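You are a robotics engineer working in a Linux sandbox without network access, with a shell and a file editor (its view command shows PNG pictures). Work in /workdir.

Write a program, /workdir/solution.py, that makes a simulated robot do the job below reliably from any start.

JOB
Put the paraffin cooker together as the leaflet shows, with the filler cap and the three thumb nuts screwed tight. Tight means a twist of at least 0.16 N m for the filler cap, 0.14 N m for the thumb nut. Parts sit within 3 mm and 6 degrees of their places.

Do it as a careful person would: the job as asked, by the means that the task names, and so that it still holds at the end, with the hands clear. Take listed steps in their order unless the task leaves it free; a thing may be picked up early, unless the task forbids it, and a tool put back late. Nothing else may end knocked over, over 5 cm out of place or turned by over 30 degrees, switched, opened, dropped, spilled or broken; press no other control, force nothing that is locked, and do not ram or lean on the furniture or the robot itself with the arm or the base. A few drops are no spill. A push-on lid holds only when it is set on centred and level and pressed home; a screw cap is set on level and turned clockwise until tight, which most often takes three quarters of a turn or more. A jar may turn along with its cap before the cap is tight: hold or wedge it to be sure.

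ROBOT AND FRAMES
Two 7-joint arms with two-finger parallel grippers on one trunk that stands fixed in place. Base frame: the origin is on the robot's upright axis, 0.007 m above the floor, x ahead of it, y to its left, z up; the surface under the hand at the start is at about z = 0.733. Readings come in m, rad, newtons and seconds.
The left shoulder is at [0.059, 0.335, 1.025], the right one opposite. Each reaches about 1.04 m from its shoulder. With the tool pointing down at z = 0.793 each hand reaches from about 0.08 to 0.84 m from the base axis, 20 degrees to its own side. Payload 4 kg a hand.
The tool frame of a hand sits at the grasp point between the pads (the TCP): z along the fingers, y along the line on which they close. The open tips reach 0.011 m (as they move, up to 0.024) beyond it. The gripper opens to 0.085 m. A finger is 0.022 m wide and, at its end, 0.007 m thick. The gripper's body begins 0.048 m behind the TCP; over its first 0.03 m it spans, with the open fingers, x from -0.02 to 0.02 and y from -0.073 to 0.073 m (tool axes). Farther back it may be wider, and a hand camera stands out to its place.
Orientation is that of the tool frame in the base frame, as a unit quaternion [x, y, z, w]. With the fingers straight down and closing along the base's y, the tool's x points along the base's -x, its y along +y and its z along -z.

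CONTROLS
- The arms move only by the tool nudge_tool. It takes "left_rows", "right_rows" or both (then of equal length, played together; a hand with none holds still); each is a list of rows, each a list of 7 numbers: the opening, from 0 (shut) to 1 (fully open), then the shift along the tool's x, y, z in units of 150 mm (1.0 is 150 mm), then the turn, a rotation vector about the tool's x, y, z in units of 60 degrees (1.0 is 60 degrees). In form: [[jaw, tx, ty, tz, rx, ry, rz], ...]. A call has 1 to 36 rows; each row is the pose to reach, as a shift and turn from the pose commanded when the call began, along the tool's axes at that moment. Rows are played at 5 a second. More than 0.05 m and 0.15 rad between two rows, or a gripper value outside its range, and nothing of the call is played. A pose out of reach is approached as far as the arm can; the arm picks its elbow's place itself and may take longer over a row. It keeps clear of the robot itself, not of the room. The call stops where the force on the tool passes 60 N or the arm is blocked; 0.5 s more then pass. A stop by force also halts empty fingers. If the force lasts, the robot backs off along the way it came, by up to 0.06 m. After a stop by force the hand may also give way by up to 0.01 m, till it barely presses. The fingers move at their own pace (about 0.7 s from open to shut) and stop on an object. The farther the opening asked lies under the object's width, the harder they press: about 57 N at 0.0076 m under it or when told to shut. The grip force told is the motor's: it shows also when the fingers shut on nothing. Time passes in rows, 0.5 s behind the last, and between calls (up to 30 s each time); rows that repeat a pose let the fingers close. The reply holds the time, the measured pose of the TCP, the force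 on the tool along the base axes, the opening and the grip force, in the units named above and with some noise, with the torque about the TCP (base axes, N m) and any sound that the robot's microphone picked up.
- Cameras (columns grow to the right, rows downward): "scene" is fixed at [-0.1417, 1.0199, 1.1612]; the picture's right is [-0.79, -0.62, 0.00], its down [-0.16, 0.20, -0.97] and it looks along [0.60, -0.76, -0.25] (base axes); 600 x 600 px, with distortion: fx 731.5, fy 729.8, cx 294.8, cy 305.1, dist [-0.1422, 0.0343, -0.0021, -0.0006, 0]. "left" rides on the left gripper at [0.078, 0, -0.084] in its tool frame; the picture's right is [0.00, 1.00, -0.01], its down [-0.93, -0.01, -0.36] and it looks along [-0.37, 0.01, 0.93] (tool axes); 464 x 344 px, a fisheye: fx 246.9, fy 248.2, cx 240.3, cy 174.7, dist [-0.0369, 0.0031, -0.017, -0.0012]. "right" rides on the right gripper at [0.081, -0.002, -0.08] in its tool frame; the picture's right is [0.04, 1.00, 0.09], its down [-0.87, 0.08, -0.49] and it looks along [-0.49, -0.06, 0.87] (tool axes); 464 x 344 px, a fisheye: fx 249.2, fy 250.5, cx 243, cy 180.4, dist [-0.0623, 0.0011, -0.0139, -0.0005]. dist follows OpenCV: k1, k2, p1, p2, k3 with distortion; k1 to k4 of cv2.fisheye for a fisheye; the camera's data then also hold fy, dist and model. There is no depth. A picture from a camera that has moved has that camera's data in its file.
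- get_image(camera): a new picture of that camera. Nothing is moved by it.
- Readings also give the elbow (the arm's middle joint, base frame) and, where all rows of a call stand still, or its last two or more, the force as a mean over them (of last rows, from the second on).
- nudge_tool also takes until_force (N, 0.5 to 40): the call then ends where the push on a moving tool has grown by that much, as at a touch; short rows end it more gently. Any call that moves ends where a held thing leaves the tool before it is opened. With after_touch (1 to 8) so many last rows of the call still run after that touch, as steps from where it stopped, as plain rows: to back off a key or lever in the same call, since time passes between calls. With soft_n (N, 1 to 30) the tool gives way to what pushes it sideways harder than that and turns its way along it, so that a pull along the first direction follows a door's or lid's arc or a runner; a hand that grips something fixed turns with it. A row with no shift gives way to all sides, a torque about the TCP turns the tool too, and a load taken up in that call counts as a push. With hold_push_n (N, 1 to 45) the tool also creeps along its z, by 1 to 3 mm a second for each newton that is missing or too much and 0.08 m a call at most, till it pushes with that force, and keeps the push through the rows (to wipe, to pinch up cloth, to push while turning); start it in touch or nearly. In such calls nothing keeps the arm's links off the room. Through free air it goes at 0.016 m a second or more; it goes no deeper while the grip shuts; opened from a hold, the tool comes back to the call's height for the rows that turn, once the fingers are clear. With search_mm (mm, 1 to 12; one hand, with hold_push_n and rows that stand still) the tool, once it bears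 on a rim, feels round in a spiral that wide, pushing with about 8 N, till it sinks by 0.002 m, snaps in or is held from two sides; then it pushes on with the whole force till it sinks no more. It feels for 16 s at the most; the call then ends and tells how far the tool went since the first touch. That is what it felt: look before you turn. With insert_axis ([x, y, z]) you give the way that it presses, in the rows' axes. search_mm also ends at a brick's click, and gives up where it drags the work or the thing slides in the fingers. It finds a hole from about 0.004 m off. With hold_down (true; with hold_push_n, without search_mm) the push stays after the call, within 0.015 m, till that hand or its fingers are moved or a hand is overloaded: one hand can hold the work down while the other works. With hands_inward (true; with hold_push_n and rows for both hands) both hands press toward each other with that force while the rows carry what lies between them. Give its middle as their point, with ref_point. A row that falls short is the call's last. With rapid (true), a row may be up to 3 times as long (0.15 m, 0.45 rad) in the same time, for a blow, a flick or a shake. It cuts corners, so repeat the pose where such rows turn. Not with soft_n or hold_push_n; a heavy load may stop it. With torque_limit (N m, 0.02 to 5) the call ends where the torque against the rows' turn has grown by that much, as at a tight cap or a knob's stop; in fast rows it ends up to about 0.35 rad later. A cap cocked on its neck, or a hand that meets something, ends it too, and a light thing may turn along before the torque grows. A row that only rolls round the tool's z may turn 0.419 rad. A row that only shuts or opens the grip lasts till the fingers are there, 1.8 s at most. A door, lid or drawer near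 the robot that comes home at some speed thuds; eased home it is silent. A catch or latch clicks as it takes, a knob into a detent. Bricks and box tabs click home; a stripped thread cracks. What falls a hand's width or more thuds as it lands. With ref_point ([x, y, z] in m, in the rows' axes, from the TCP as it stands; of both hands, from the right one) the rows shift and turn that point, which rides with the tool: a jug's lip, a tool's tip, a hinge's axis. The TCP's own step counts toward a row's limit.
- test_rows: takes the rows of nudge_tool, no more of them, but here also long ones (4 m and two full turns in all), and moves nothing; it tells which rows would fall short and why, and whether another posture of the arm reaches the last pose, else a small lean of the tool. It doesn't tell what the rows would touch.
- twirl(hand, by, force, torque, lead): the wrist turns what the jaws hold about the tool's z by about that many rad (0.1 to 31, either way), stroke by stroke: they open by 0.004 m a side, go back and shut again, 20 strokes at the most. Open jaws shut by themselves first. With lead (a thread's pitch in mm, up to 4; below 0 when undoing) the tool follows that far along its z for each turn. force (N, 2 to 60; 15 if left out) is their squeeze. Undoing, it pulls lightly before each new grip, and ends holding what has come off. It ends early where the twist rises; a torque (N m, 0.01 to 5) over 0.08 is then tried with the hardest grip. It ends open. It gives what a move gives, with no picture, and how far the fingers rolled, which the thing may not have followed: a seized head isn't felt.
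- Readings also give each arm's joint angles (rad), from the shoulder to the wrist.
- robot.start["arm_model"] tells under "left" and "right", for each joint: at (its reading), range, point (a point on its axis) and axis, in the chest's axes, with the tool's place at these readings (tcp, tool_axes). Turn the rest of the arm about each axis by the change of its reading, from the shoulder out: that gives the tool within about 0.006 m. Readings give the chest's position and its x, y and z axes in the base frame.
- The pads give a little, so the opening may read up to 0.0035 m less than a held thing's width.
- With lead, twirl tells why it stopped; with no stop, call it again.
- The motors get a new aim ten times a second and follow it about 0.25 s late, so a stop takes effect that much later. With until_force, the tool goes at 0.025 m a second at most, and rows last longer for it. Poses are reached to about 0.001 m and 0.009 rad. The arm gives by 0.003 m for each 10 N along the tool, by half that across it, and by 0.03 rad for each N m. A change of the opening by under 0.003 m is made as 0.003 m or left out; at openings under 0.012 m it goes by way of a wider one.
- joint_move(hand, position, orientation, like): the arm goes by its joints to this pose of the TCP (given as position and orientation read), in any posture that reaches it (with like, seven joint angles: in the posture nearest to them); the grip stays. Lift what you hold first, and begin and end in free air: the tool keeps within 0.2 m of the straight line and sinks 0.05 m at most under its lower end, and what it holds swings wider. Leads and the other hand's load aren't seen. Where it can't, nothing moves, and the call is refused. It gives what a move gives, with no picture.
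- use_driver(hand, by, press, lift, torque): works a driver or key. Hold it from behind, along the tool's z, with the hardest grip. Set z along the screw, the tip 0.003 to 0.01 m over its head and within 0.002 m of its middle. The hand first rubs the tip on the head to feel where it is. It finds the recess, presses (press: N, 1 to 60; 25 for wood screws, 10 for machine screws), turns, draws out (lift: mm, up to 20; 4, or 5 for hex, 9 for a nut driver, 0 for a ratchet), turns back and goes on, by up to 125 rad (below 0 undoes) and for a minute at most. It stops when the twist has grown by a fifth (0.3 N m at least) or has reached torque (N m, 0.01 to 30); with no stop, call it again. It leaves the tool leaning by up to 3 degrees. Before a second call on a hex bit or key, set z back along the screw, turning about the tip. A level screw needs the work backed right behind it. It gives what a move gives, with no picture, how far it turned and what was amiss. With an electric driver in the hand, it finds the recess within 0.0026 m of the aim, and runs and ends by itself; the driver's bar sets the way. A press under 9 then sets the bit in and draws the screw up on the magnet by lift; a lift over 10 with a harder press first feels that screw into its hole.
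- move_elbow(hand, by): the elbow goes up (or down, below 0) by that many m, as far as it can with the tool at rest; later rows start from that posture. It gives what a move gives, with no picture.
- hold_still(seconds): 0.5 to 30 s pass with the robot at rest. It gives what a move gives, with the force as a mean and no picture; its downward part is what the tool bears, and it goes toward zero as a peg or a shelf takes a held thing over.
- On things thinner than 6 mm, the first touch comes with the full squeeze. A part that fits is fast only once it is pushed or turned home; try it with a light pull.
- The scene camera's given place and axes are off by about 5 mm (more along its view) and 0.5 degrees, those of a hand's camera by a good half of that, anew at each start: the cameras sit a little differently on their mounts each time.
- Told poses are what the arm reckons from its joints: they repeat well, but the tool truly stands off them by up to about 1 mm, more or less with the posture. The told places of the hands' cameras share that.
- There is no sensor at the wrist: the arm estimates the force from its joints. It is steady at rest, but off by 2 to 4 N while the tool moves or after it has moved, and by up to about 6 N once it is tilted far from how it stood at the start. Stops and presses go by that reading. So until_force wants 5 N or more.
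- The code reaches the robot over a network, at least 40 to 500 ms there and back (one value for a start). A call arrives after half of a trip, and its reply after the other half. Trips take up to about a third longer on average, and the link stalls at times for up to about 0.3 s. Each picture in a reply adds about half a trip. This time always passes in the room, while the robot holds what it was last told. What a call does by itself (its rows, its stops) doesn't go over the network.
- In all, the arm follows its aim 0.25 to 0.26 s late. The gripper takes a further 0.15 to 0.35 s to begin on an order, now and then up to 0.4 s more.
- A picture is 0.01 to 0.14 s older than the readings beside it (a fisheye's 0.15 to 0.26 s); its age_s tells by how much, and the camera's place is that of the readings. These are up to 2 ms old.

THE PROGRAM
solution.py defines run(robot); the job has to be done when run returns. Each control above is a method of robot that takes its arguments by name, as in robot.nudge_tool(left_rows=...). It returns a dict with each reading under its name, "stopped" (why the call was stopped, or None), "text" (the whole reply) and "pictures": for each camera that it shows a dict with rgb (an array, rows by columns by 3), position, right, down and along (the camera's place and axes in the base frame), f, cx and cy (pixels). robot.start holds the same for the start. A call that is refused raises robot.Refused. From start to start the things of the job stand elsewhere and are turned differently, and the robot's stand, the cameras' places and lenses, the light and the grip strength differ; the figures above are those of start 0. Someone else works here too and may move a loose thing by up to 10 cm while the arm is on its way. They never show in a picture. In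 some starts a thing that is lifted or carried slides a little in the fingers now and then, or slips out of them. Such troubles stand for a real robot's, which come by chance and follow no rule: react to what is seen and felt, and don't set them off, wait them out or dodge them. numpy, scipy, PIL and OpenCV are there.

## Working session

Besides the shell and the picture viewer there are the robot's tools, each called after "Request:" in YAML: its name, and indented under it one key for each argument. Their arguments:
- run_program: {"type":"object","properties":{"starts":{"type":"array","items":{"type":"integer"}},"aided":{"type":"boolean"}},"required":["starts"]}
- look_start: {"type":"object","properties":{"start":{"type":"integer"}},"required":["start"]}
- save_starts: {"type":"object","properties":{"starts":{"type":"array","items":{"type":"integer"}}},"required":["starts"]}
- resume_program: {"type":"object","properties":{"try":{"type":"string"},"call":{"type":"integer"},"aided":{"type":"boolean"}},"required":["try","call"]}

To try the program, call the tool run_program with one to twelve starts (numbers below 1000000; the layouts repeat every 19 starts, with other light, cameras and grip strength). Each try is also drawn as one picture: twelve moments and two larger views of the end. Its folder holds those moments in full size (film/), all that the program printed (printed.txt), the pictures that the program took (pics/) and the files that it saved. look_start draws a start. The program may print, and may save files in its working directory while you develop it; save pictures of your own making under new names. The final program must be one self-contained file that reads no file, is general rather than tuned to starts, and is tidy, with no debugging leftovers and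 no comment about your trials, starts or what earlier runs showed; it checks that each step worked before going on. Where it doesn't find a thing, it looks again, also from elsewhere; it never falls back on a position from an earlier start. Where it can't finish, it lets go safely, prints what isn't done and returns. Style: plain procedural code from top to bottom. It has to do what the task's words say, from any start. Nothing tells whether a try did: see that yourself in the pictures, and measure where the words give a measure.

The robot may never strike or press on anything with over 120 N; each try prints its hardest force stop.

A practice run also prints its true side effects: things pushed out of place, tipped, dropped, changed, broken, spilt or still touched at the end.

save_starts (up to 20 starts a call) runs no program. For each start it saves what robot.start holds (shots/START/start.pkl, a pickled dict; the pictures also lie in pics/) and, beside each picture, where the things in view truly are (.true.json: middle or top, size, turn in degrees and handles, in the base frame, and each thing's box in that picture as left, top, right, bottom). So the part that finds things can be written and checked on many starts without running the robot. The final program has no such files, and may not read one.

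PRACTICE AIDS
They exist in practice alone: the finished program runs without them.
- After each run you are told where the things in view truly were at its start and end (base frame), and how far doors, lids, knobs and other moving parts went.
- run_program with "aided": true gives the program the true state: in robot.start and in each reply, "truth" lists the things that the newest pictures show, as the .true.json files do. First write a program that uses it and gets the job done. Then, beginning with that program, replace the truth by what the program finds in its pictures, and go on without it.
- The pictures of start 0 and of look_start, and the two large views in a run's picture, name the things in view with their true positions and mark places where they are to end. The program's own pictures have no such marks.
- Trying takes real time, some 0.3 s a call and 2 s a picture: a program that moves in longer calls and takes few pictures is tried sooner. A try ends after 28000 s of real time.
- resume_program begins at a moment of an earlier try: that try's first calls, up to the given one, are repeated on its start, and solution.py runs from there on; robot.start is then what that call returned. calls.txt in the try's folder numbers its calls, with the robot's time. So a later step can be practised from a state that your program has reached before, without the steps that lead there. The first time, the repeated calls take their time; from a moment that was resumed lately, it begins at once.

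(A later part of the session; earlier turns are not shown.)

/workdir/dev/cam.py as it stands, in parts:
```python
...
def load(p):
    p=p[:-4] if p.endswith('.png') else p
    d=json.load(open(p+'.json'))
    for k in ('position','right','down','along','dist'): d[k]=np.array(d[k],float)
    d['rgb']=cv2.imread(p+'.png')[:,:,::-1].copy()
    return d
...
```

```bash
cd /workdir/runs/003_start1 && ls . pics; head -c 7000 printed.txt; head -30 calls.txt | cut -c1-250
```

```text
.:
calls.txt
film
film.png
pics
printed.txt
solution.py

pics:
000_left.json
000_left.png
000_right.json
000_right.png
000_scene.json
000_scene.png
002_right.json
002_right.png
004_left.json
004_left.png
007_left.json
007_left.png
009_left.json
009_left.png
011_left.json
011_left.png
014_left.json
014_left.png
016_left.json
016_left.png
019_left.json
019_left.png
021_left.json
021_left.png
025_left.json
025_left.png
027_left.json
027_left.png
031_left.json
031_left.png
035_left.json
035_left.png
038_left.json
038_left.png
043_right.json
043_right.png
046_right.json
046_right.png
050_right.json
050_right.png
053_right.json
053_right.png
058_right.json
058_right.png
060_right.json
060_right.png
065_right.json
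065_right.png
070_right.json
070_right.png
075_right.json
075_right.png
['Refused', 'start']
right t 1.7 err mm [-0.1  0.1 -0.2] rot [ 0.004 -0.002 -0.004] F [1.4, 0.6, -0.2] []
1.0616354942321777
clock: 1.7
left_position: [0.4457, 0.1129, 1.1141]
left_orientation: [0.0, 1.0, 0.0, 0.0]
left_ft_force: [-0.3, -0.2, -0.4]
left_ft_torque: [-0.08, 0.08, 0.03]
left_opening: 0.085
left_grip_force: 0.2
left_joint angles: [0.147, 0.361, -0.564, 1.253, 0.19, 1.58, 2.463]
left_elbow: [0.2049, 0.3149, 1.4201]
right_position: [0.4499, -0.3999, 1.0798]
right_orientation: [0.002, 1.0, 0.002, 0.001]
right_ft_force: [1.4, 0.6, -0.2]
right_ft_torque: [-0.24, 0.12, 0.02]
right_opening: 0.085
right_grip_force: 0.0
right_joint angles: [2.012, -0.688, 1.443, 1.548, 0.682, 1.667, 2.615]
right_elbow: [0.182, -0.562, 1.3541]
right joints allow a turn about the tool's z of: [6.283, -0.698]
chest position: [0.0001, 0.0001, 1.0249]
chest axes: [[1.0, -0.0001, 0.0], [0.0001, 1.0, 0.0], [0.0, 0.0, 1.0]]
{'stopped': None, 'clock': 1.7, 'left_position': [0.4457, 0.1129, 1.1141], 'left_orientation': [0.0, 1.0, 0.0, 0.0], 'left_ft_force': [-0.3, -0.2, -0.4], 'left_ft_torque': [-0.08, 0.08, 0.03], 'left_opening': 0.085, 'left_grip_force': 0.2, 'left_joint angles': [0.147, 0.361, -0.564, 1.253, 0.19, 1.58, 2.463], 'left_elbow': [0.2049, 0.3149, 1.4201], 'right_position': [0.4499, -0.3999, 1.0798], 'right_orientation': [0.002, 1.0, 0.002, 0.001], 'right_ft_force': [1.4, 0.6, -0.2], 'right_ft_torque': [-0.24, 0.12, 0.02], 'right_opening': 0.085, 'right_grip_force': 0.0, 'right_joint angles': [2.012, -0.688, 1.443, 1.548, 0.682, 1.667, 2.615], 'right_elbow': [0.182, -0.562, 1.3541], "right joints allow a turn about the tool's z of": [6.283, -0.698], 'chest position': [0.0001, 0.0001, 1.0249], 'chest axes': [[1.0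, -0.0001, 0.0], [0.0001, 1.0, 0.0], [0.0, 0.0, 1.0]], 'truth': [{'name': 'paraffin cooker tank', 'centre': [0.543, -0.066, 0.836], 'size': [0.215, 0.215, 0.172], 'yaw': 163.0, 'tilt': 0, 'foot_top_z': [0.749, 0.922]}, {'name': 'wick', 'centre': [0.306, -0.111, 0.77], 'size': [0.013, 0.013, 0.041], 'yaw': 169.0, 'tilt': 0, 'foot_top_z': [0.749, 0.79]}, {'name': 'wick', 'centre': [0.38, -0.145, 0.77], 'size': [0.013, 0.013, 0.041], 'yaw': 2.0, 'tilt': 0, 'foot_top_z': [0.749, 0.79]}, {'name': 'wick', 'centre': [0.544, -0.349, 0.77], 'size': [0.013, 0.013, 0.041], 'yaw': 155.0, 'tilt': 0, 'foot_top_z': [0.749, 0.79]}, {'name': 'wick', 'centre': [0.298, -0.198, 0.77], 'size': [0.013, 0.013, 0.041], 'yaw': -21.0, 'tilt': 0, 'foot_top_z': [0.749, 0.79]}, {'name': 'wick', 'centre': [0.459, -0.517, 0.77], 'size': [0.013, 0.013, 0.041], 'yaw': 67.0, 'tilt': 0, 'foot_top_z': [0.749, 0.79]}, {'name': 'wick', 'centre': [0.506, -0.567, 0.77], 'size': [0.013, 0.013, 0.041], 'yaw': -135.0, 'tilt': 0, 'foot_top_z': [0.749, 0.79]}, {'name': 'narrow burner sleeve', 'centre': [0.459, -0.298, 0.791], 'size': [0.054, 0.054, 0.083], 'yaw': -68.0, 'tilt': 0, 'foot_top_z': [0.749, 0.833]}, {'name': 'wide burner sleeve', 'centre': [0.629, -0.561, 0.791], 'size': [0.1, 0.1, 0.083], 'yaw': -24.0, 'tilt': 0, 'foot_top_z': [0.749, 0.833]}, {'name': 'cooker chimney', 'centre': [0.706, -0.343, 0.792], 'size': [0.125, 0.125, 0.086], 'yaw': 88.0, 'tilt': 0, 'foot_top_z': [0.749, 0.835]}, {'name': 'flame spreader', 'centre': [0.461, -0.392, 0.762], 'size': [0.061, 0.061, 0.025], 'yaw': 23.0, 'tilt': 0, 'foot_top_z': [0.749, 0.775]}, {'name': 'pot stand', 'centre': [0.698, 0.188, 0.764], 'size': [0.173, 0.191, 0.028], 'yaw': 153.0, 'tilt': 0, 'foot_top_z': [0.749, 0.778]}, {'name': 'spacer', 'centre': [0.363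, 0.235, 0.806], 'size': [0.014, 0.014, 0.09], 'yaw': 63.0, 'tilt': 0, 'foot_top_z': [0.761, 0.851]}, {'name': 'spacer', 'centre': [0.362, 0.194, 0.806], 'size': [0.014, 0.014, 0.09], 'yaw': 125.0, 'tilt': 0, 'foot_top_z': [0.761, 0.851]}, {'name': 'spacer', 'centre': [0.374, 0.149, 0.806], 'size': [0.014, 0.014, 0.09], 'yaw': -169.0, 'tilt': 0, 'foot_top_z': [0.761, 0.851]}, {'name': 'filler cap', 'centre': [0.643, -0.452, 0.757], 'size': [0.029, 0.029, 0.016], 'yaw': 58.0, 'tilt': 0, 'foot_top_z': [0.749, 0.765]}]}
1.03706693649292
{'stopped': None, 'text': 'taken', 'taken': ''}
left t 4.1 err mm [-0.6 -0.1  0.1] rot [ 0.0051  0.0031 -0.0024] F [-1.0, -1.0, -1.4] []
left t 6.3 err mm [ 0.2 -0.5 -1. ] rot [-0.0012 -0.0031  0.002 ] F [-1.5, -0.9, -1.8] []
left t 8.0 err mm [ 15.6 142.   -1.3] rot [-0.0027 -0.0075 -0.0006] F [-0.9, -0.9, -0.9] []
left t 11.3 err mm [ 17.2 141.6  -1.6] rot [-0.0027 -0.0075 -0.0006] F [-0.5, -1.2, -1.8] []
left t 13.1 err mm [ 16.8 142.8  -1.1] rot [ 0.0003 -0.0077  0.0027] F [-1.5, 0.2, -1.0] []
left t 15.3 err mm [ 17.4 141.8  -2.5] rot [-0.0027 -0.0075 -0.0006] F [-1.8, -0.8, -1.4] []
left t 17.2 err mm [ 16.1 140.3  -2.4] rot [-0.0027 -0.0075 -0.0006] F [-1.4, -0.7, -1.1] []
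left t 19.8 err mm [ 16.5 143.1  -2.4] rot [-0.0042 -0.0027 -0.002 ] F [-2.1, -1.6, -1.8] []
left t 22.9 err mm [ 15.8 143.6  -3.8] rot [-0.002 -0.008 -0.002] F [0.5, -0.4, -1.3] []
left t 24.1 err mm [ 16.8 143.1  -3.7] rot [ 0.002 -0.008 -0.002] F [0.2, -0.4, 0.5] []
left t 25.3 err mm [ 16.5 143.1  -3. ] rot [-0.002 -0.006 -0.002] F [-0.5, -0.7, -0.5] []
left t 29.7 err mm [-23.1  79.1  -3. ] rot [-0.004 -0.01  -0.002] F [0.3, -0.9, -0.9] []
left t 31.2 err mm [-21.8  79.6  -2.4] rot [-0.004 -0.012 -0.002] F [0.2, -0.5, -0.3] []
left t 34.1 err mm [-21.5  78.4  -5.8] rot [-0.004 -0.012 -0.002] F [0.4, 0.0, -0.7] []
left t 35.9 err mm [-21.4  79.4  -5.7] rot [-0.004 -0.012 -0.002] F [0.2, -0.1, -0.6] []
left t 38.2 err mm [-21.8  79.1  -6. ] rot [-0.004 -0.012 -0.002] F [0.1, -0.9, -0.5] []
left t 40.1 err mm [-22.6  79.9  -8. ] rot [-0.002 -0.016 -0.002] F [0.4, -0.6, -0.6] []
left t 42.9 err mm [-22.9  79.3  -6.9] rot [-0.006 -0.012 -0.002] F [0.0, -0.7, -0.9] []
right t 45.0 err mm [-0.7  1.  -1.1] rot [ 0.002  0.002 -0.002] F [0.4, -0.4, -0.2] []
right t 46.0 err mm [ 0.  -0.1  0.9] rot [ 0.    -0.002 -0.004] F [-1.2, 0.2, 0.6] []
right t 49.2 err mm [-11.1   0.2  -0.4] rot [-0.002 -0.002  0.   ] F [0.9, 0.7, 0.3] []
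right t 50.2 err mm [-12.5   0.8 -69.7] rot [ 0.002 -0.006  0.002] F [0.5, 0.0, 0.0] []
right t 53.1 err mm [-11.5   1.9 -70.4] rot [ 0.002 -0.008  0.   ] F [0.2, 0.5, 0.7] []
right t 54.1 err mm [ -7.2   0.4 -37.8] rot [-0.004 -0.026  0.002] F [-2.4, -0.5, 49.4] []
right t 55.4 err mm [ -9.9   0.5 -37.8] rot [-0.002 -0.018  0.002] F [-5.9, 0.9, 41.5] []
right t 57.5 err mm [ -13.1    0.  -104.6] rot [ 0.    -0.008 -0.01 ] F [0.7, -0.1, -0.5] []
right t 60.1 err mm [ -11.9    1.4 -106.8] rot [ 0.    -0.008 -0.008] F [1.0, -0.7, 0.0] []
right t 61.2 err mm [ -8.5   1.7 -95.8] rot [ 0.002 -0.008 -0.01 ] F [-0.3, -0.7, 27.0] []
right t 62.4 err mm [ -9.2   1.  -95.9] rot [ 0.    -0.006 -0.006] F [-2.4, -2.6, 22.7] []
right t 63.6 err mm [ -11.9    1.2 -106.6] rot [ 0.002 -0.008 -0.008] F [0.2, -0.4, -2.1] []
right t 65.2 err mm [ -12.4   -0.3 -105.5] rot [ 0.008 -0.002 -0.006] F [-0.1, -0.1, 0.1] []
right t 66.3 err mm [-11.8  -0.4 -90.4] rot [ 0.002 -0.008 -0.006] F [-8.5, 0.2, 1 1.7 s nudge_tool
2 1.9 s get_image
3 4.1 s nudge_tool
4 4.2 s get_image
5 6.3 s nudge_tool
6 6.4 s get_image
7 8.0 s nudge_tool
8 8.2 s get_image
9 11.3 s nudge_tool
10 11.4 s get_image
11 13.1 s nudge_tool
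12 13.2 s get_image
13 15.3 s nudge_tool
14 15.4 s get_image
15 17.2 s nudge_tool
16 17.3 s get_image
17 19.8 s nudge_tool
18 19.9 s get_image
19 22.9 s nudge_tool
20 24.1 s nudge_tool
21 24.2 s get_image
22 25.3 s nudge_tool
23 25.5 s get_image
24 29.7 s nudge_tool
25 31.2 s nudge_tool
26 31.3 s get_image
27 34.1 s nudge_tool
28 35.9 s nudge_tool
29 36.0 s get_image
30 38.2 s nudge_tool
```

```bash
cd /workdir && cat > dev/mk.py <<'E'
import sys,cv2,numpy as np
# mk.py out scale cols files...
out,sc,cols=sys.argv[1],float(sys.argv[2]),int(sys.argv[3])
ims=[]
for f in sys.argv[4:]:
    crop=None
    if ':' in f: f,c=f.split(':'); crop=[int(x) for x in c.split(',')]
    im=cv2.imread(f)
    if crop: im=im[crop[1]:crop[3],crop[0]:crop[2]]
    im=cv2.resize(im,None,fx=sc,fy=sc,interpolation=cv2.INTER_CUBIC if sc>1 else cv2.INTER_AREA)
    cv2.putText(im,f.split('/')[-1][:-4],(4,14),0,0.5,(0,255,255),1)
    ims.append(im)
H=max(i.shape[0] for i in ims);W=max(i.shape[1] for i in ims)
ims=[cv2.copyMakeBorder(i,0,H-i.shape[0],0,W-i.shape[1],0) for i in ims]
while len(ims)%cols: ims.append(ims[0]*0)
cv2.imwrite('/workdir/v/'+out+'.png',np.vstack([np.hstack(ims[i:i+cols]) for i in range(0,len(ims),cols)]))
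E
cd runs/003_start1/pics; python3 ../../../dev/mk.py a 2 2 004_left.png 007_left.png 011_left.png 016_left.png; python3 ../../../dev/mk.py b 1.6 2 025_left.png 027_left.png 031_left.png 035_left.png 038_left.png 046_right.png
```

```text
(no output)
```

View /workdir/v/a.png

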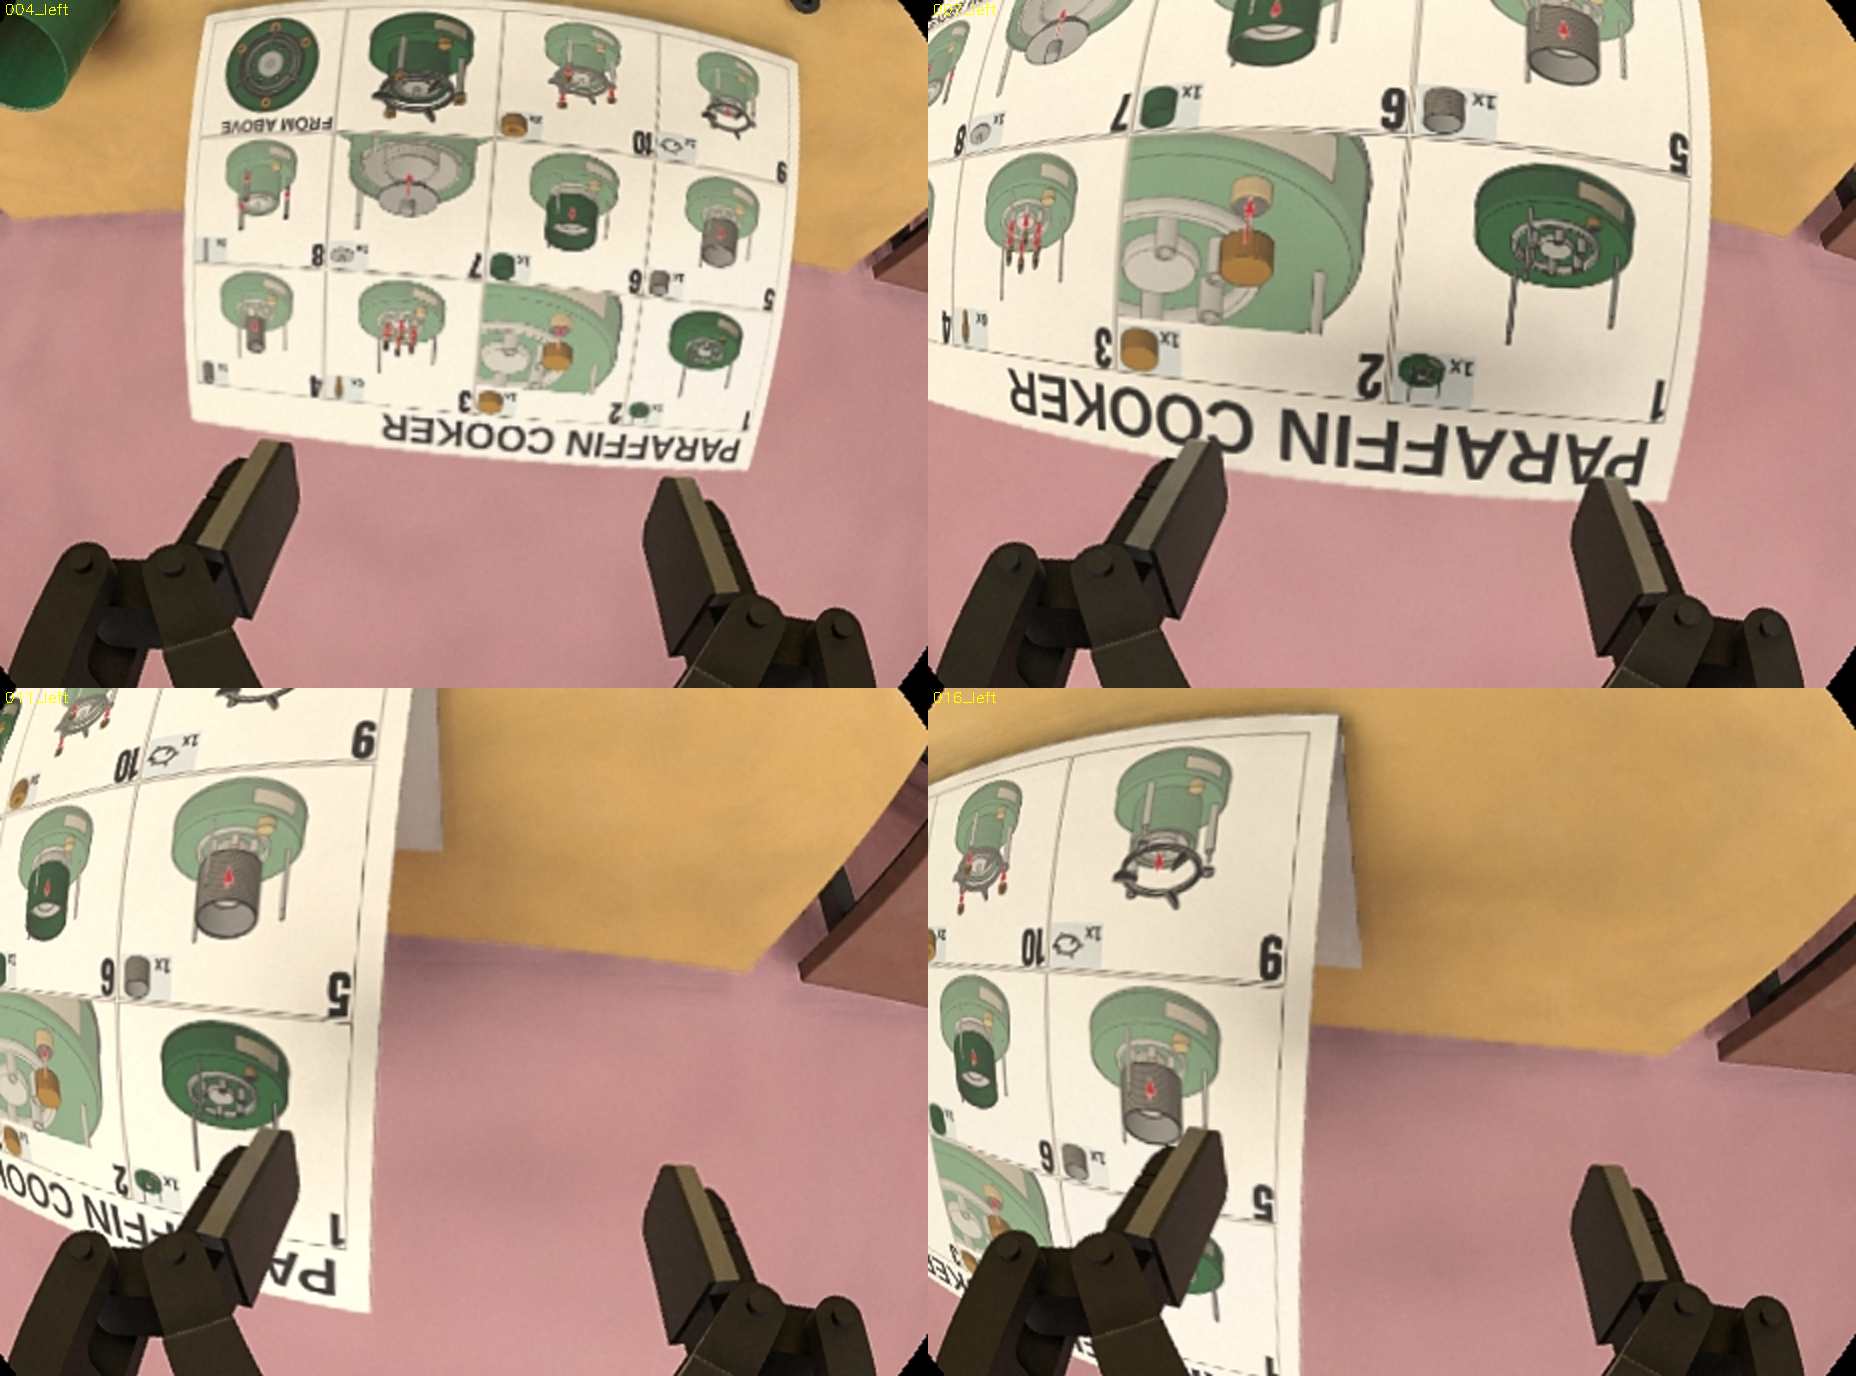

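View /workdir/v/b.png

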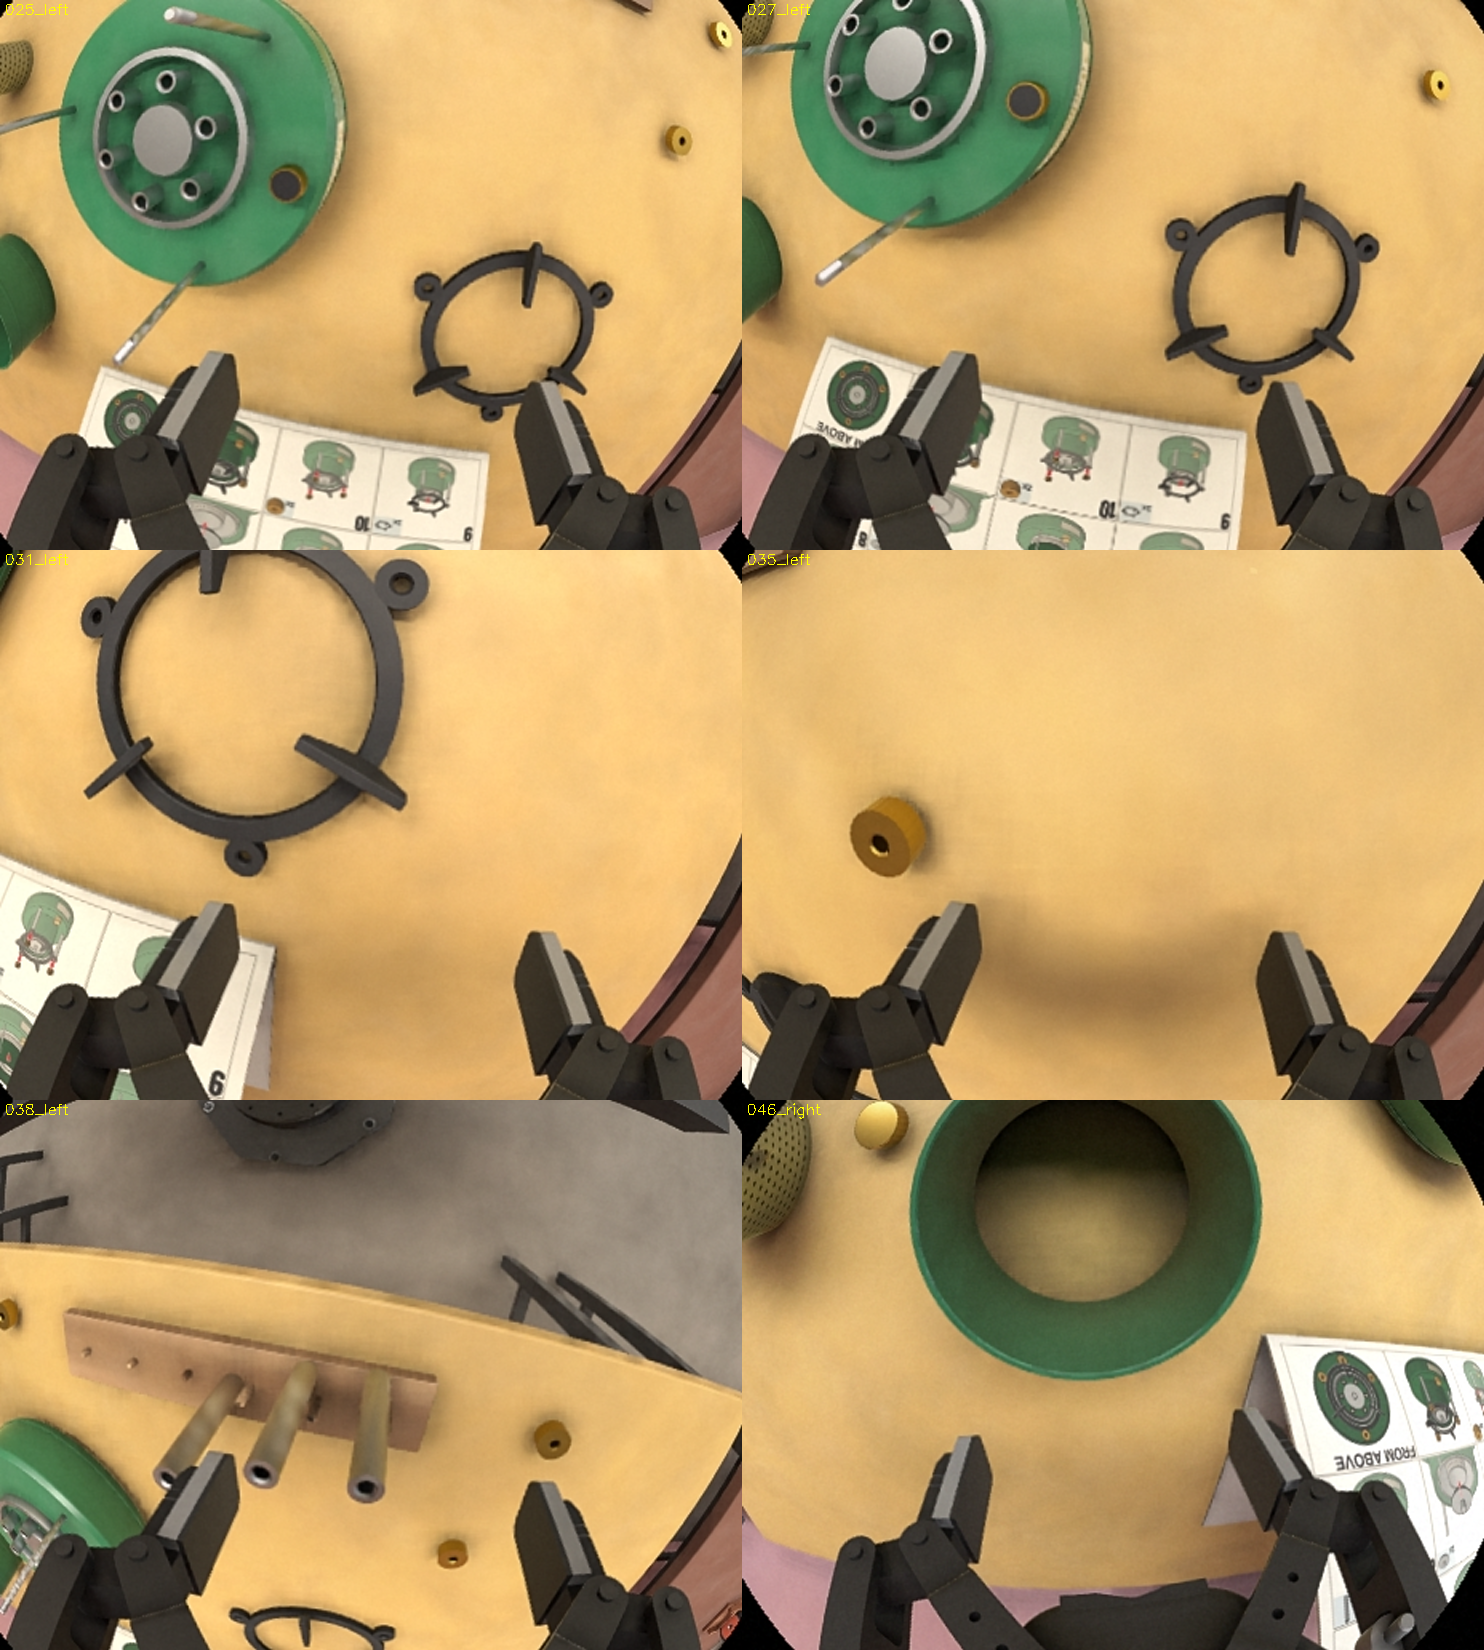

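```bash
cd /workdir && python3 - <<'E'
import pickle,numpy as np
from scipy.spatial.transform import Rotation as Rot
np.set_printoptions(precision=3,suppress=True,linewidth=200)
for s in range(0,19,2):
    d=pickle.load(open(f'shots/{s}/start.pkl','rb'))
    for h in('left','right'):
        R=Rot.from_quat(d[h+'_orientation']).as_matrix();p=d['pictures'][h]
        print(s,h[0],R.T@(p['position']-d[h+'_position']),R.T@p['along'],p['f'],p['rgb'].shape[:2],np.round(d[h+'_joint angles'],1))
E
cat > dev/base0.py <<'E'
import numpy as np, cv2, time, pickle
from scipy.spatial.transform import Rotation as Rot
np.set_printoptions(precision=4,suppress=True,linewidth=200)
S={'log':[]}
def note(r):
    S['r']=r
    return r
def extra(r):
    return {k:v for k,v in r.items() if not (k in('text','pictures','truth','clock') or k.startswith(('left_','right_','chest')) or v is None)}
def pose(h):
    r=S['r']
    return np.array(r[h+'_position']),Rot.from_quat(r[h+'_orientation']).as_matrix()
def down(yaw=0.0,pitch=0.0):
    # yaw: direction of the camera side; pitch>0: fingers point toward yaw
    return (Rot.from_euler('z',yaw)*Rot.from_euler('y',-pitch)).as_matrix()@np.diag([1.,-1,-1])
def mkrows(h,p,R,step=0.045,rstep=0.14):
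    p0,R0=S[h]
    d=R0.T@(p-p0); w=Rot.from_matrix(R0.T@R).as_rotvec()
    n=max(1,int(np.ceil(max(np.linalg.norm(d)/step,np.linalg.norm(w)/rstep))))
    return [[float(x) for x in [S[h+'jaw'],*(d*i/n/0.15),*(w*i/n/(np.pi/3))]] for i in range(1,n+1)]
def move(robot,h,p=None,R=None,jaw=None,step=0.045,rstep=0.14,hold=0,quiet=False,**kw):
    p0,R0=S[h]
    p=p0 if p is None else np.array(p,float)
    R=R0 if R is None else R
    if jaw is not None: S[h+'jaw']=min(1,jaw/0.085)
    rows=mkrows(h,p,R,step,rstep); rows+=[rows[-1]]*hold
    r=note(robot.nudge_tool(**{h+'_rows':rows},**kw))
    q,Q=pose(h)
    S[h]=(p,R)
    if r['stopped'] or np.linalg.norm(q-p)>0.004: S[h]=(q,Q)
    if not quiet or extra(r): print(h[0],'t',r['clock'],'p',q,'err',np.round((q-p)*1e3,1),'rot',np.round(Rot.from_matrix(Q@R.T).as_rotvec()*1e3),'F',r[h+'_ft_force'],r[h+'_ft_torque'],'w',r[h+'_opening'],r[h+'_grip_force'],extra(r) or '')
    return r
def init(robot):
    note(robot.start)
    for h in('left','right'):
        S[h]=pose(h);S[h+'jaw']=min(1,S['r'][h+'_opening']/0.085)
def jmove(robot,h,p,R,like):
    r=note(robot.joint_move(hand=h,position=list(map(float,p)),orientation=Rot.from_matrix(R).as_quat().tolist(),like=like))
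    S[h]=pose(h); print('jm',h,r['clock'],r[h+'_position'],r[h+'_joint angles'],extra(r))
def snap(robot,h,tag=''):
    pic=robot.get_image(camera=h)['pictures'][h]
    pic.update(tag=tag,hand=h,reading={k:v for k,v in S['r'].items() if k not in('pictures','text')})
    S['log'].append(pic)
def look(robot,h,target,dist,yaw,pitch,tag='',a=-0.3):
    R=down(yaw,pitch)
    a=R@np.array([a,0,np.sqrt(1-a*a)])
    c=np.array(target)-a*dist
    p=c-R@np.array([0.08,0,-0.082])
    move(robot,h,p,R,quiet=True,hold=1)
    snap(robot,h,tag)
def dump(): pickle.dump(S['log'],open('log.pkl','wb'))
E
cat dev/base0.py > solution.py; cat >> solution.py <<'E'
def run(robot):
    init(robot)
    t=time.time()
    jmove(robot,'left',[0.35,0.55,1.08],down(0.6),[-0.6,0.3,0,1.5,0,1.3,0])
    jmove(robot,'right',[0.35,-0.55,1.08],down(-0.6),[-0.6,0.3,0,1.5,0,1.3,0])
    h='right'
    r=robot.test_rows(right_rows=mkrows(h,np.array([0.9,-0.3,0.9]),down(),1,1)); print({k:v for k,v in r.items() if k!='truth'})
    r=robot.test_rows(right_rows=mkrows(h,np.array([0.6,-0.3,0.9]),down(),1,1)); print({k:v for k,v in r.items() if k!='truth'})
    T=np.array([0.543,-0.066,0.82])
    for yaw in (0.5,-0.5,-1.5,0.5,1.5,2.5):
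        look(robot,h,T,0.23,yaw,0,'tank',-0.15); print(S['r']['right_joint angles'])
    for yaw in (1.5,0.5,-0.5):
        look(robot,h,T,0.22,yaw,0.9,'tank',-0.15); print(S['r']['right_joint angles'])
    for yaw in (-0.5,0.5,1.5):
        look(robot,h,T,0.28,yaw,-0.35,'tank',-0.45); print(S['r']['right_joint angles'])
    move(robot,h,[0.5,-0.2,1.0],down(0.3))
    g=np.array([0.55,-0.25,0.97]);move(robot,h,g,down(0.3))
    for i in range(3):
        move(robot,h,S[h][0]+g-pose(h)[0]); print('  goal err',(pose(h)[0]-g)*1e3)
    for d in ([0.0005,0,0],[0.0005,0,0],[-0.0005,0,0],[-0.0005,0,0],[0,0,-0.005],[0,0,-0.005],[0,0,-0.005],[0,0,0.005],[0,0,0]):
        move(robot,h,S[h][0]+d)
    move(robot,h,[0.85,-0.25,0.97])
    # the hands look at each other
    move(robot,h,[0.5,-0.1,1.05],down(0.0))
    look(robot,'left',[0.5,-0.1,1.11],0.3,-np.pi/2,1.7,'hand',-0.2)
    move(robot,h,R=down(np.pi/2),quiet=True); snap(robot,'left','hand')
    move(robot,h,jaw=0.02,hold=4); snap(robot,'left','hand'); snap(robot,'right','jaw')
    move(robot,h,jaw=0.0,hold=4); snap(robot,'left','hand'); snap(robot,'right','jaw')
    dump()
    print(time.time()-t)
E
```

```text
0 l [ 0.079  0.    -0.085] [-0.366  0.015  0.931] 246.9 (344, 464) [-0.3  0.3 -0.5  1.6  0.2  1.2  2.8]
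0 r [ 0.082 -0.002 -0.081] [-0.492 -0.061  0.869] 249.2 (344, 464) [ 0.1  0.6 -0.6  1.3  0.3  1.3  2.5]
2 l [ 0.082  0.    -0.087] [-0.504  0.008  0.864] 236.6 (344, 464) [-0.1  0.5 -0.7  1.3  0.3  1.4  2.6]
2 r [ 0.083  0.001 -0.083] [-0.435  0.002  0.9  ] 236.9 (344, 464) [-0.2  0.2 -0.7  1.5  0.1  1.4  2.6]
4 l [ 0.077 -0.002 -0.081] [-0.438  0.036  0.898] 247.7 (344, 464) [-0.7  0.6 -1.3  1.5  0.5  1.5  2.5]
4 r [ 0.081  0.002 -0.084] [-0.422 -0.017  0.906] 258.6 (344, 464) [-0.1  0.3 -0.8  1.5  0.2  1.4  2.5]
6 l [ 0.08  -0.003 -0.084] [-0.42  -0.062  0.905] 255.5 (344, 464) [-0.1  0.3 -0.7  1.4  0.2  1.5  2.5]
6 r [ 0.08   0.002 -0.086] [-0.416 -0.065  0.907] 266.2 (344, 464) [-0.6  0.5 -1.3  1.4  0.5  1.6  2.5]
8 l [ 0.074  0.005 -0.081] [-0.366  0.025  0.93 ] 240.2 (344, 464) [ 0.5  0.7 -0.2  0.7  0.1  1.7  2.5]
8 r [ 0.08   0.001 -0.083] [-0.463  0.039  0.885] 250.7 (344, 464) [-0.2  0.4  0.6  1.4 -0.2  1.4 -2.4]
10 l [ 0.08   0.002 -0.083] [-0.354 -0.027  0.935] 248.9 (344, 464) [ 2.4 -0.8  1.4  1.5  0.8  1.7  2.2]
10 r [ 0.086 -0.006 -0.085] [-0.403 -0.046  0.914] 257.2 (344, 464) [ 0.1  0.3 -0.6  1.4  0.2  1.5  2.5]
12 l [ 0.081 -0.002 -0.082] [-0.439 -0.024  0.898] 263.9 (344, 464) [-0.4  0.4 -0.8  1.6  0.3  1.3  2.7]
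12 r [ 0.083  0.005 -0.086] [-0.383  0.048  0.923] 241.7 (344, 464) [-0.2  0.4  0.6  1.4 -0.2  1.4 -2.4]
14 l [ 0.08   0.005 -0.084] [-0.361 -0.021  0.932] 248.2 (344, 464) [ 2.1 -0.7  1.4  1.7  0.7  1.6  2.4]
14 r [ 0.077 -0.    -0.083] [-0.383  0.034  0.923] 249.3 (344, 464) [ 0.7  0.3 -0.1  1.4  0.   1.4  2.4]
16 l [ 0.078 -0.003 -0.086] [-0.458  0.039  0.888] 259.4 (344, 464) [-0.   0.6 -0.7  1.3  0.4  1.4  2.5]
16 r [ 0.077 -0.006 -0.082] [-0.442  0.053  0.895] 251.2 (344, 464) [-0.1  0.5 -0.8  1.4  0.4  1.4  2.5]
18 l [ 0.076 -0.006 -0.088] [-0.418  0.006  0.908] 232.8 (344, 464) [ 0.4  0.3  1.   1.5 -0.2  1.5 -2.6]
18 r [ 0.081  0.006 -0.086] [-0.418 -0.001  0.909] 256.5 (344, 464) [ 0.   0.5  0.8  1.3 -0.3  1.5 -2.4]
```

Request:
run_program:
  starts: [1]
  aided: true

```text
start 1: the program ran to its end; ended at 80 s after 54 calls; force stops 0; side effects: none; picture: runs/004_start1/film.png
truly, at the start (base frame, m): paraffin cooker tank middle [0.543, -0.066, 0.836], turned 163.0 degrees; wick middle [0.306, -0.111, 0.77], turned 169.0 degrees; wick middle [0.38, -0.145, 0.77], turned 2.0 degrees; wick middle [0.544, -0.349, 0.77], turned 155.0 degrees; wick middle [0.298, -0.198, 0.77], turned -21.0 degrees; wick middle [0.459, -0.517, 0.77], turned 67.0 degrees; wick middle [0.506, -0.567, 0.77], turned -135.0 degrees; narrow burner sleeve middle [0.459, -0.298, 0.791], turned -68.0 degrees; wide burner sleeve middle [0.629, -0.561, 0.791], turned -24.0 degrees; cooker chimney middle [0.706, -0.343, 0.792], turned 88.0 degrees; flame spreader middle [0.461, -0.392, 0.762], turned 23.0 degrees; pot stand middle [0.698, 0.188, 0.764], turned 153.0 degrees; spacer middle [0.363, 0.235, 0.806], turned 63.0 degrees; spacer middle [0.362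, 0.194, 0.806], turned 125.0 degrees; spacer middle [0.374, 0.149, 0.806], turned -169.0 degrees; filler cap middle [0.643, -0.452, 0.757], turned 58.0 degrees
truly, at the end (base frame, m): paraffin cooker tank middle [0.536, -0.071, 0.836], turned 159.0 degrees; wick middle [0.306, -0.111, 0.77], turned 169.0 degrees; wick middle [0.38, -0.145, 0.77], turned 2.0 degrees; wick middle [0.544, -0.349, 0.77], turned 155.0 degrees; wick middle [0.298, -0.198, 0.77], turned -21.0 degrees; wick middle [0.459, -0.517, 0.77], turned 67.0 degrees; wick middle [0.506, -0.567, 0.77], turned -135.0 degrees; narrow burner sleeve middle [0.459, -0.298, 0.791], turned -68.0 degrees; wide burner sleeve middle [0.629, -0.561, 0.791], turned -24.0 degrees; cooker chimney middle [0.706, -0.343, 0.792], turned 88.0 degrees; flame spreader middle [0.461, -0.392, 0.762], turned 23.0 degrees; pot stand middle [0.698, 0.188, 0.764], turned 153.0 degrees; spacer middle [0.363, 0.235, 0.806], turned 63.0 degrees; spacer middle [0.362, 0.194, 0.806], turned 125.0 degrees; spacer middle [0.374, 0.149, 0.806], turned -169.0 degrees; filler cap middle [0.643, -0.452, 0.757], turned 58.0 degrees
0.9705] err [ 0.4 -0.7 -0.4] rot [ 2.  0. -1.] F [-0.1, 0.0, -0.9] [-0.27, -0.08, 0.09] w 0.085 0.1 {"right joints allow a turn about the tool's z of": [4.014, -3.84]}
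r t 57.9 p [ 0.5497 -0.2495  0.9655] err [-0.  -0.1 -0.4] rot [ 2.  2. -1.] F [-1.6, -1.1, 0.5] [0.14, -0.21, 0.11] w 0.085 0.0 {"right joints allow a turn about the tool's z of": [4.014, -3.84]}
r t 58.7 p [ 0.5501 -0.2494  0.9606] err [ 0.4  0.  -0.3] rot [ 2.  0. -1.] F [0.7, -0.8, -0.2] [-0.05, 0.12, 0.06] w 0.085 0.1 {"right joints allow a turn about the tool's z of": [4.014, -3.84]}
r t 59.6 p [ 0.5488 -0.2497  0.9553] err [-0.9 -0.3 -0.6] rot [ 2.  2. -1.] F [-0.1, -2.3, 0.1] [0.19, 0.02, 0.01] w 0.085 0.0 {"right joints allow a turn about the tool's z of": [4.014, -3.84]}
r t 60.4 p [ 0.5502 -0.2491  0.9607] err [ 0.5  0.3 -0.2] rot [ 4.  3. -1.] F [-0.4, -0.5, 0.5] [-0.04, -0.07, 0.0] w 0.085 0.1 {"right joints allow a turn about the tool's z of": [4.014, -3.84]}
r t 61.2 p [ 0.5501 -0.2492  0.9604] err [ 0.4  0.2 -0.5] rot [ 2.  0. -1.] F [-0.4, -0.6, 0.5] [-0.03, -0.08, 0.0] w 0.085 0.0 {"right joints allow a turn about the tool's z of": [4.014, -3.84]}
r t 63.5 p [ 0.7468 -0.25    0.9659] err [-103.2    0.    -4.1] rot [ 2.  0. -1.] F [0.6, 0.0, -0.6] [-0.12, 0.13, -0.03] w 0.085 0.1 {'right hand out of reach, approached as far as the arm can': 'row 5 (row 5: joint 4 at its end (1 is at the shoulder); short by 0.017 m and 0.0 rad)', "right joints allow a turn about the tool's z of": [3.142, -2.793]}
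r t 66.4 p [ 0.4997 -0.0999  1.0499] err [-0.3  0.1 -0.1] rot [ 0. -4. -4.] F [-0.4, -0.8, 0.3] [0.02, -0.11, 0.26] w 0.085 0.2 {"right joints allow a turn about the tool's z of": [2.793, -4.363]}
l t 70.8 p [0.5018 0.1073 1.0633] err [ 1.8 -0.3  0.4] rot [-6. -3. -1.] F [0.8, -1.9, -0.5] [-0.73, -0.48, 0.11] w 0.085 0.1 {"left joints allow a turn about the tool's z of": [2.443, -5.76]}
r t 74.0 p [ 0.5001 -0.1003  1.0496] err [ 0.1 -0.3 -0.4] rot [ 1. -7. -1.] F [1.0, -0.7, -0.1] [-0.07, 0.14, 0.01] w 0.085 0.1 {"right joints allow a turn about the tool's z of": [4.363, -2.793]}
r t 76.8 p [ 0.5    -0.1002  1.0498] err [ 0.  -0.2 -0.2] rot [ 1. -7. -3.] F [1.1, -0.8, -0.2] [-0.06, 0.16, 0.02] w 0.0199 0.1 {"right joints allow a turn about the tool's z of": [4.363, -2.793]}
r t 79.5 p [ 0.5    -0.1002  1.0498] err [ 0.  -0.2 -0.2] rot [ 1. -7. -3.] F [1.1, -0.9, -0.2] [-0.04, 0.15, 0.02] w 0.0 46.0 {"right joints allow a turn about the tool's z of": [4.363, -2.793]}
61.88561677932739
```

```bash
cd /workdir/runs/004_start1 && ls; sed -e "s/joints allow a turn about the tool's z of//" printed.txt | head -42 | cut -c1-330; python3 - <<'E'
import pickle,cv2,numpy as np
L=pickle.load(open('log.pkl','rb'))
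ims=[cv2.resize(p['rgb'][::-1,::-1,::-1] if 0 else p['rgb'][:,:,::-1],None,fx=1.3,fy=1.3,interpolation=cv2.INTER_CUBIC) for p in L]
sel=[0,6,7,8,9,11,12,13,14]
cv2.imwrite('/workdir/v/a.png',np.vstack([np.hstack([ims[j] for j in sel[i:i+3]]) for i in (0,3,6)]))
E
```

```text
calls.txt
film
film.png
log.pkl
pics
printed.txt
solution.py
jm left 7.8 [0.3499, 0.5504, 1.0803] [-0.7, 0.133, -0.058, 1.606, 0.01, 1.407, 0.045] {}
jm right 16.3 [0.3504, -0.5503, 1.0797] [-0.696, 0.134, -0.054, 1.606, 0.01, 1.405, 0.042] {}
{'stopped': None, 'text': 'right hand would fall short: row 1 (row 1: joint 4 at its end (1 is at the shoulder); short by 0.161 m and 0.157 rad; no clear posture reaches the last pose from here)', 'right hand would fall short': 'row 1 (row 1: joint 4 at its end (1 is at the shoulder); short by 0.161 m and 0.157 rad; no clear pos
{'stopped': None, 'text': 'every row is in reach', 'every row is in reach': '', 'pictures': {}}
r t 19.8 p [ 0.5026 -0.087   0.9662] err [-0.5  0.8  0.8] rot [-0. -6.  3.] F [0.9, 0.4, 0.4] [-0.18, 0.17, -0.1] w 0.085 0.1 {"right ": [3.84, -3.84]}
[0.171, 0.592, -0.564, 1.403, 0.325, 1.234, -0.26]
r t 22.4 p [ 0.5024 -0.0439  0.9665] err [-0.7  0.3  1.1] rot [ 1. -2. -1.] F [1.0, -0.9, 0.0] [0.11, 0.08, 0.0] w 0.085 0.0 {"right ": [2.618, -4.887]}
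[0.405, 0.597, -0.293, 1.319, 0.175, 1.248, -1.206]
r t 25.0 p [ 0.5388 -0.0192  0.9662] err [-1.   1.4  0.8] rot [ 0.  0. -1.] F [0.2, -0.5, 0.6] [-0.2, 0.23, -0.06] w 0.085 0.0 {"right ": [1.222, -5.76]}
[0.545, 0.684, -0.058, 1.129, 0.037, 1.328, -2.1]
r t 29.0 p [ 0.5022 -0.0867  0.9666] err [-0.9  1.1  1.2] rot [-0. -6. -3.] F [-0.5, -0.1, 0.2] [-0.31, -0.1, 0.08] w 0.085 0.1 {"right ": [3.84, -3.84]}
[0.178, 0.586, -0.552, 1.405, 0.316, 1.232, -0.26]
r t 31.6 p [ 0.5388 -0.1108  0.9669] err [-1.   0.6  1.5] rot [-0. -3. -1.] F [-0.1, -0.7, 0.7] [-0.19, 0.19, 0.1] w 0.085 0.2 {"right ": [4.887, -2.793]}
[0.012, 0.703, -0.792, 1.307, 0.497, 1.326, 0.698]
r t 34.3 p [ 0.5787 -0.0925  0.9673] err [-0.8  0.7  1.9] rot [ 4.  1. -1.] F [0.1, 0.3, -0.3] [-0.28, 0.17, -0.05] w 0.085 0.1 {"right ": [5.236, -1.571]}
[0.017, 0.862, -0.967, 1.108, 0.675, 1.473, 1.649]
r t 37.3 p [ 0.5334 -0.2002  0.8689] err [-0.   0.8  1.5] rot [ 6. -1.  3.] F [0.2, -1.4, 1.7] [-0.39, 0.17, 0.01] w 0.085 0.0 {"right ": [5.585, -2.443]}
[-0.876, 1.19, -1.171, 1.749, 0.19, 0.698, 1.47]
r t 39.6 p [ 0.4589 -0.1525  0.8687] err [ 34.7 -21.6   1.3] rot [  3.   2. 326.] F [1.6, -3.0, 1.4] [-0.12, 0.13, 0.32] w 0.085 0.1 {'right hand out of reach, approached as far as the arm can': 'row 6 (row 6: joint 4 at its end (1 is at the shoulder); short by 0.009 m and 0.07 rad)', "right ": [5.411, -2.618]}
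[-0.7, 0.904, -1.025, 2.525, -0.051, -0.59, 1.026]
r t 40.6 p [ 0.4589 -0.1529  0.8686] err [  34.7 -151.8    1.2] rot [   3.    0. 1326.] F [1.9, -3.1, 1.2] [0.05, 0.14, 0.58] w 0.085 0.0 {'right hand out of reach, approached as far as the arm can': 'row 1 (row 1: joint 4 at its end (1 is at the shoulder); short by 0.016 m and 0.14 rad)', "right ": [5.411, -2.618]}
[-0.702, 0.906, -1.025, 2.524, -0.049, -0.586, 1.028]
r t 44.8 p [ 0.631  -0.1145  0.9628] err [-0.5 -0.2  0.7] rot [ 0. -3. -5.] F [1.5, 1.0, -1.6] [-0.36, 0.32, -0.13] w 0.085 0.0 {"right ": [2.269, -3.84]}
[0.295, 1.072, 0.283, 0.417, -0.482, 1.93, -0.738]
r t 46.2 p [ 0.6309 -0.1018  0.9623] err [ -0.6 -84.1   0.2] rot [   6.   -3. -864.] F [0.4, 0.7, -0.2] [-0.24, 0.0, 0.07] w 0.085 0.1 {'right hand out of reach, approached as far as the arm can': 'row 2 (row 2: joint 6 at its end (1 is at the shoulder); short by 0.011 m and 0.105 rad)', "right ": [2.269, -3.84]}
[0.283, 1.162, 0.096, 0.209, -0.319, 2.042, -0.703]
r t 47.7 p [ 0.6269 -0.0967  0.9619] err [  76.8 -131.3   -0.2] rot [    9.    -9. -1798.] F [1.1, 0.4, -1.2] [-0.2, 0.29, 0.17] w 0.085 0.0 {'right hand out of reach, approached as far as the arm can': 'row 1 (row 1: joint 6 at its end (1 is at the shoulder); short by 0.005 m and 0.07 rad)', "right ": [2.269, -3.665]}
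[0.272, 1.185, -0.279, 0.178, 0.042, 2.054, -0.695]
r t 50.1 p [ 0.4996 -0.2001  0.9999] err [-0.4 -0.1 -0.1] rot [ 1. -6.  1.] F [0.6, -0.8, 0.2] [-0.02, 0.19, 0.04] w 0.085 0.0 {"right ": [4.014, -4.014]}
r t 51.2 p [ 0.5499 -0.2506  0.9697] err [-0.1 -0.6 -0.3] rot [ 2.  0. -1.] F [-0.9, -0.4, -0.5] [-0.18, -0.07, 0.02] w 0.085 0.1 {"right ": [4.014, -3.665]}
r t 52.1 p [ 0.5502 -0.25    0.9696] err [ 0.1 -0.6 -0.7] rot [ 2.  0. -1.] F [-0.7, -0.4, -1.2] [-0.08, -0.05, -0.09] w 0.085 0.0 {"right ": [4.014, -3.665]}
  goal err [ 0.2  0.  -0.4]
r t 52.9 p [ 0.5502 -0.25    0.9698] err [ 0.3 -0.6 -0.9] rot [ 2.  0. -1.] F [-0.7, -0.5, -1.1] [-0.06, -0.04, -0.09] w 0.085 0.1 {"right ": [4.014, -3.84]}
  goal err [ 0.2  0.  -0.2]
r t 53.7 p [ 0.5497 -0.2487  0.9707] err [-0.   0.7 -0.2] rot [ 2.  0. -1.] F [0.2, -0.5, -0.2] [-0.04, -0.04, -0.07] w 0.085 0.1 {"right ": [4.014, -3.84]}
  goal err [-0.3  1.3  0.7]
r t 54.6 p [ 0.5497 -0.2489  0.9707] err [-0.5  0.5 -0.2] rot [ 2.  0. -1.] F [0.2, -0.5, -0.3] [-0.03, -0.04, -0.08] w 0.085 0.1 {"right ": [4.014, -3.665]}
r t 55.4 p [ 0.5511 -0.2495  0.9708] err [ 0.4 -0.1 -0.1] rot [ 2.  0. -1.] F [-1.0, -0.6, -0.8] [-0.04, -0.16, -0.13] w 0.085 0.1 {"right ": [4.014, -3.665]}
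r t 56.2 p [ 0.55   -0.2501  0.9704] err [-0.2 -0.7 -0.5] rot [ 2.  0. -1.] F [-0.1, 0.0, -0.9] [-0.27, -0.09, 0.09] w 0.085 0.1 {"right ": [4.014, -3.665]}
r t 57.1 p [ 0.5501 -0.2501  0.9705] err [ 0.4 -0.7 -0.4] rot [ 2.  0. -1.] F [-0.1, 0.0, -0.9] [-0.27, -0.08, 0.09] w 0.085 0.1 {"right ": [4.014, -3.84]}
r t 57.9 p [ 0.5497 -0.2495  0.9655] err [-0.  -0.1 -0.4] rot [ 2.  2. -1.] F [-1.6, -1.1, 0.5] [0.14, -0.21, 0.11] w 0.085 0.0 {"right ": [4.014, -3.84]}
r t 58.7 p [ 0.5501 -0.2494  0.9606] err [ 0.4  0.  -0.3] rot [ 2.  0. -1.] F [0.7, -0.8, -0.2] [-0.05, 0.12, 0.06] w 0.085 0.1 {"right ": [4.014, -3.84]}
```

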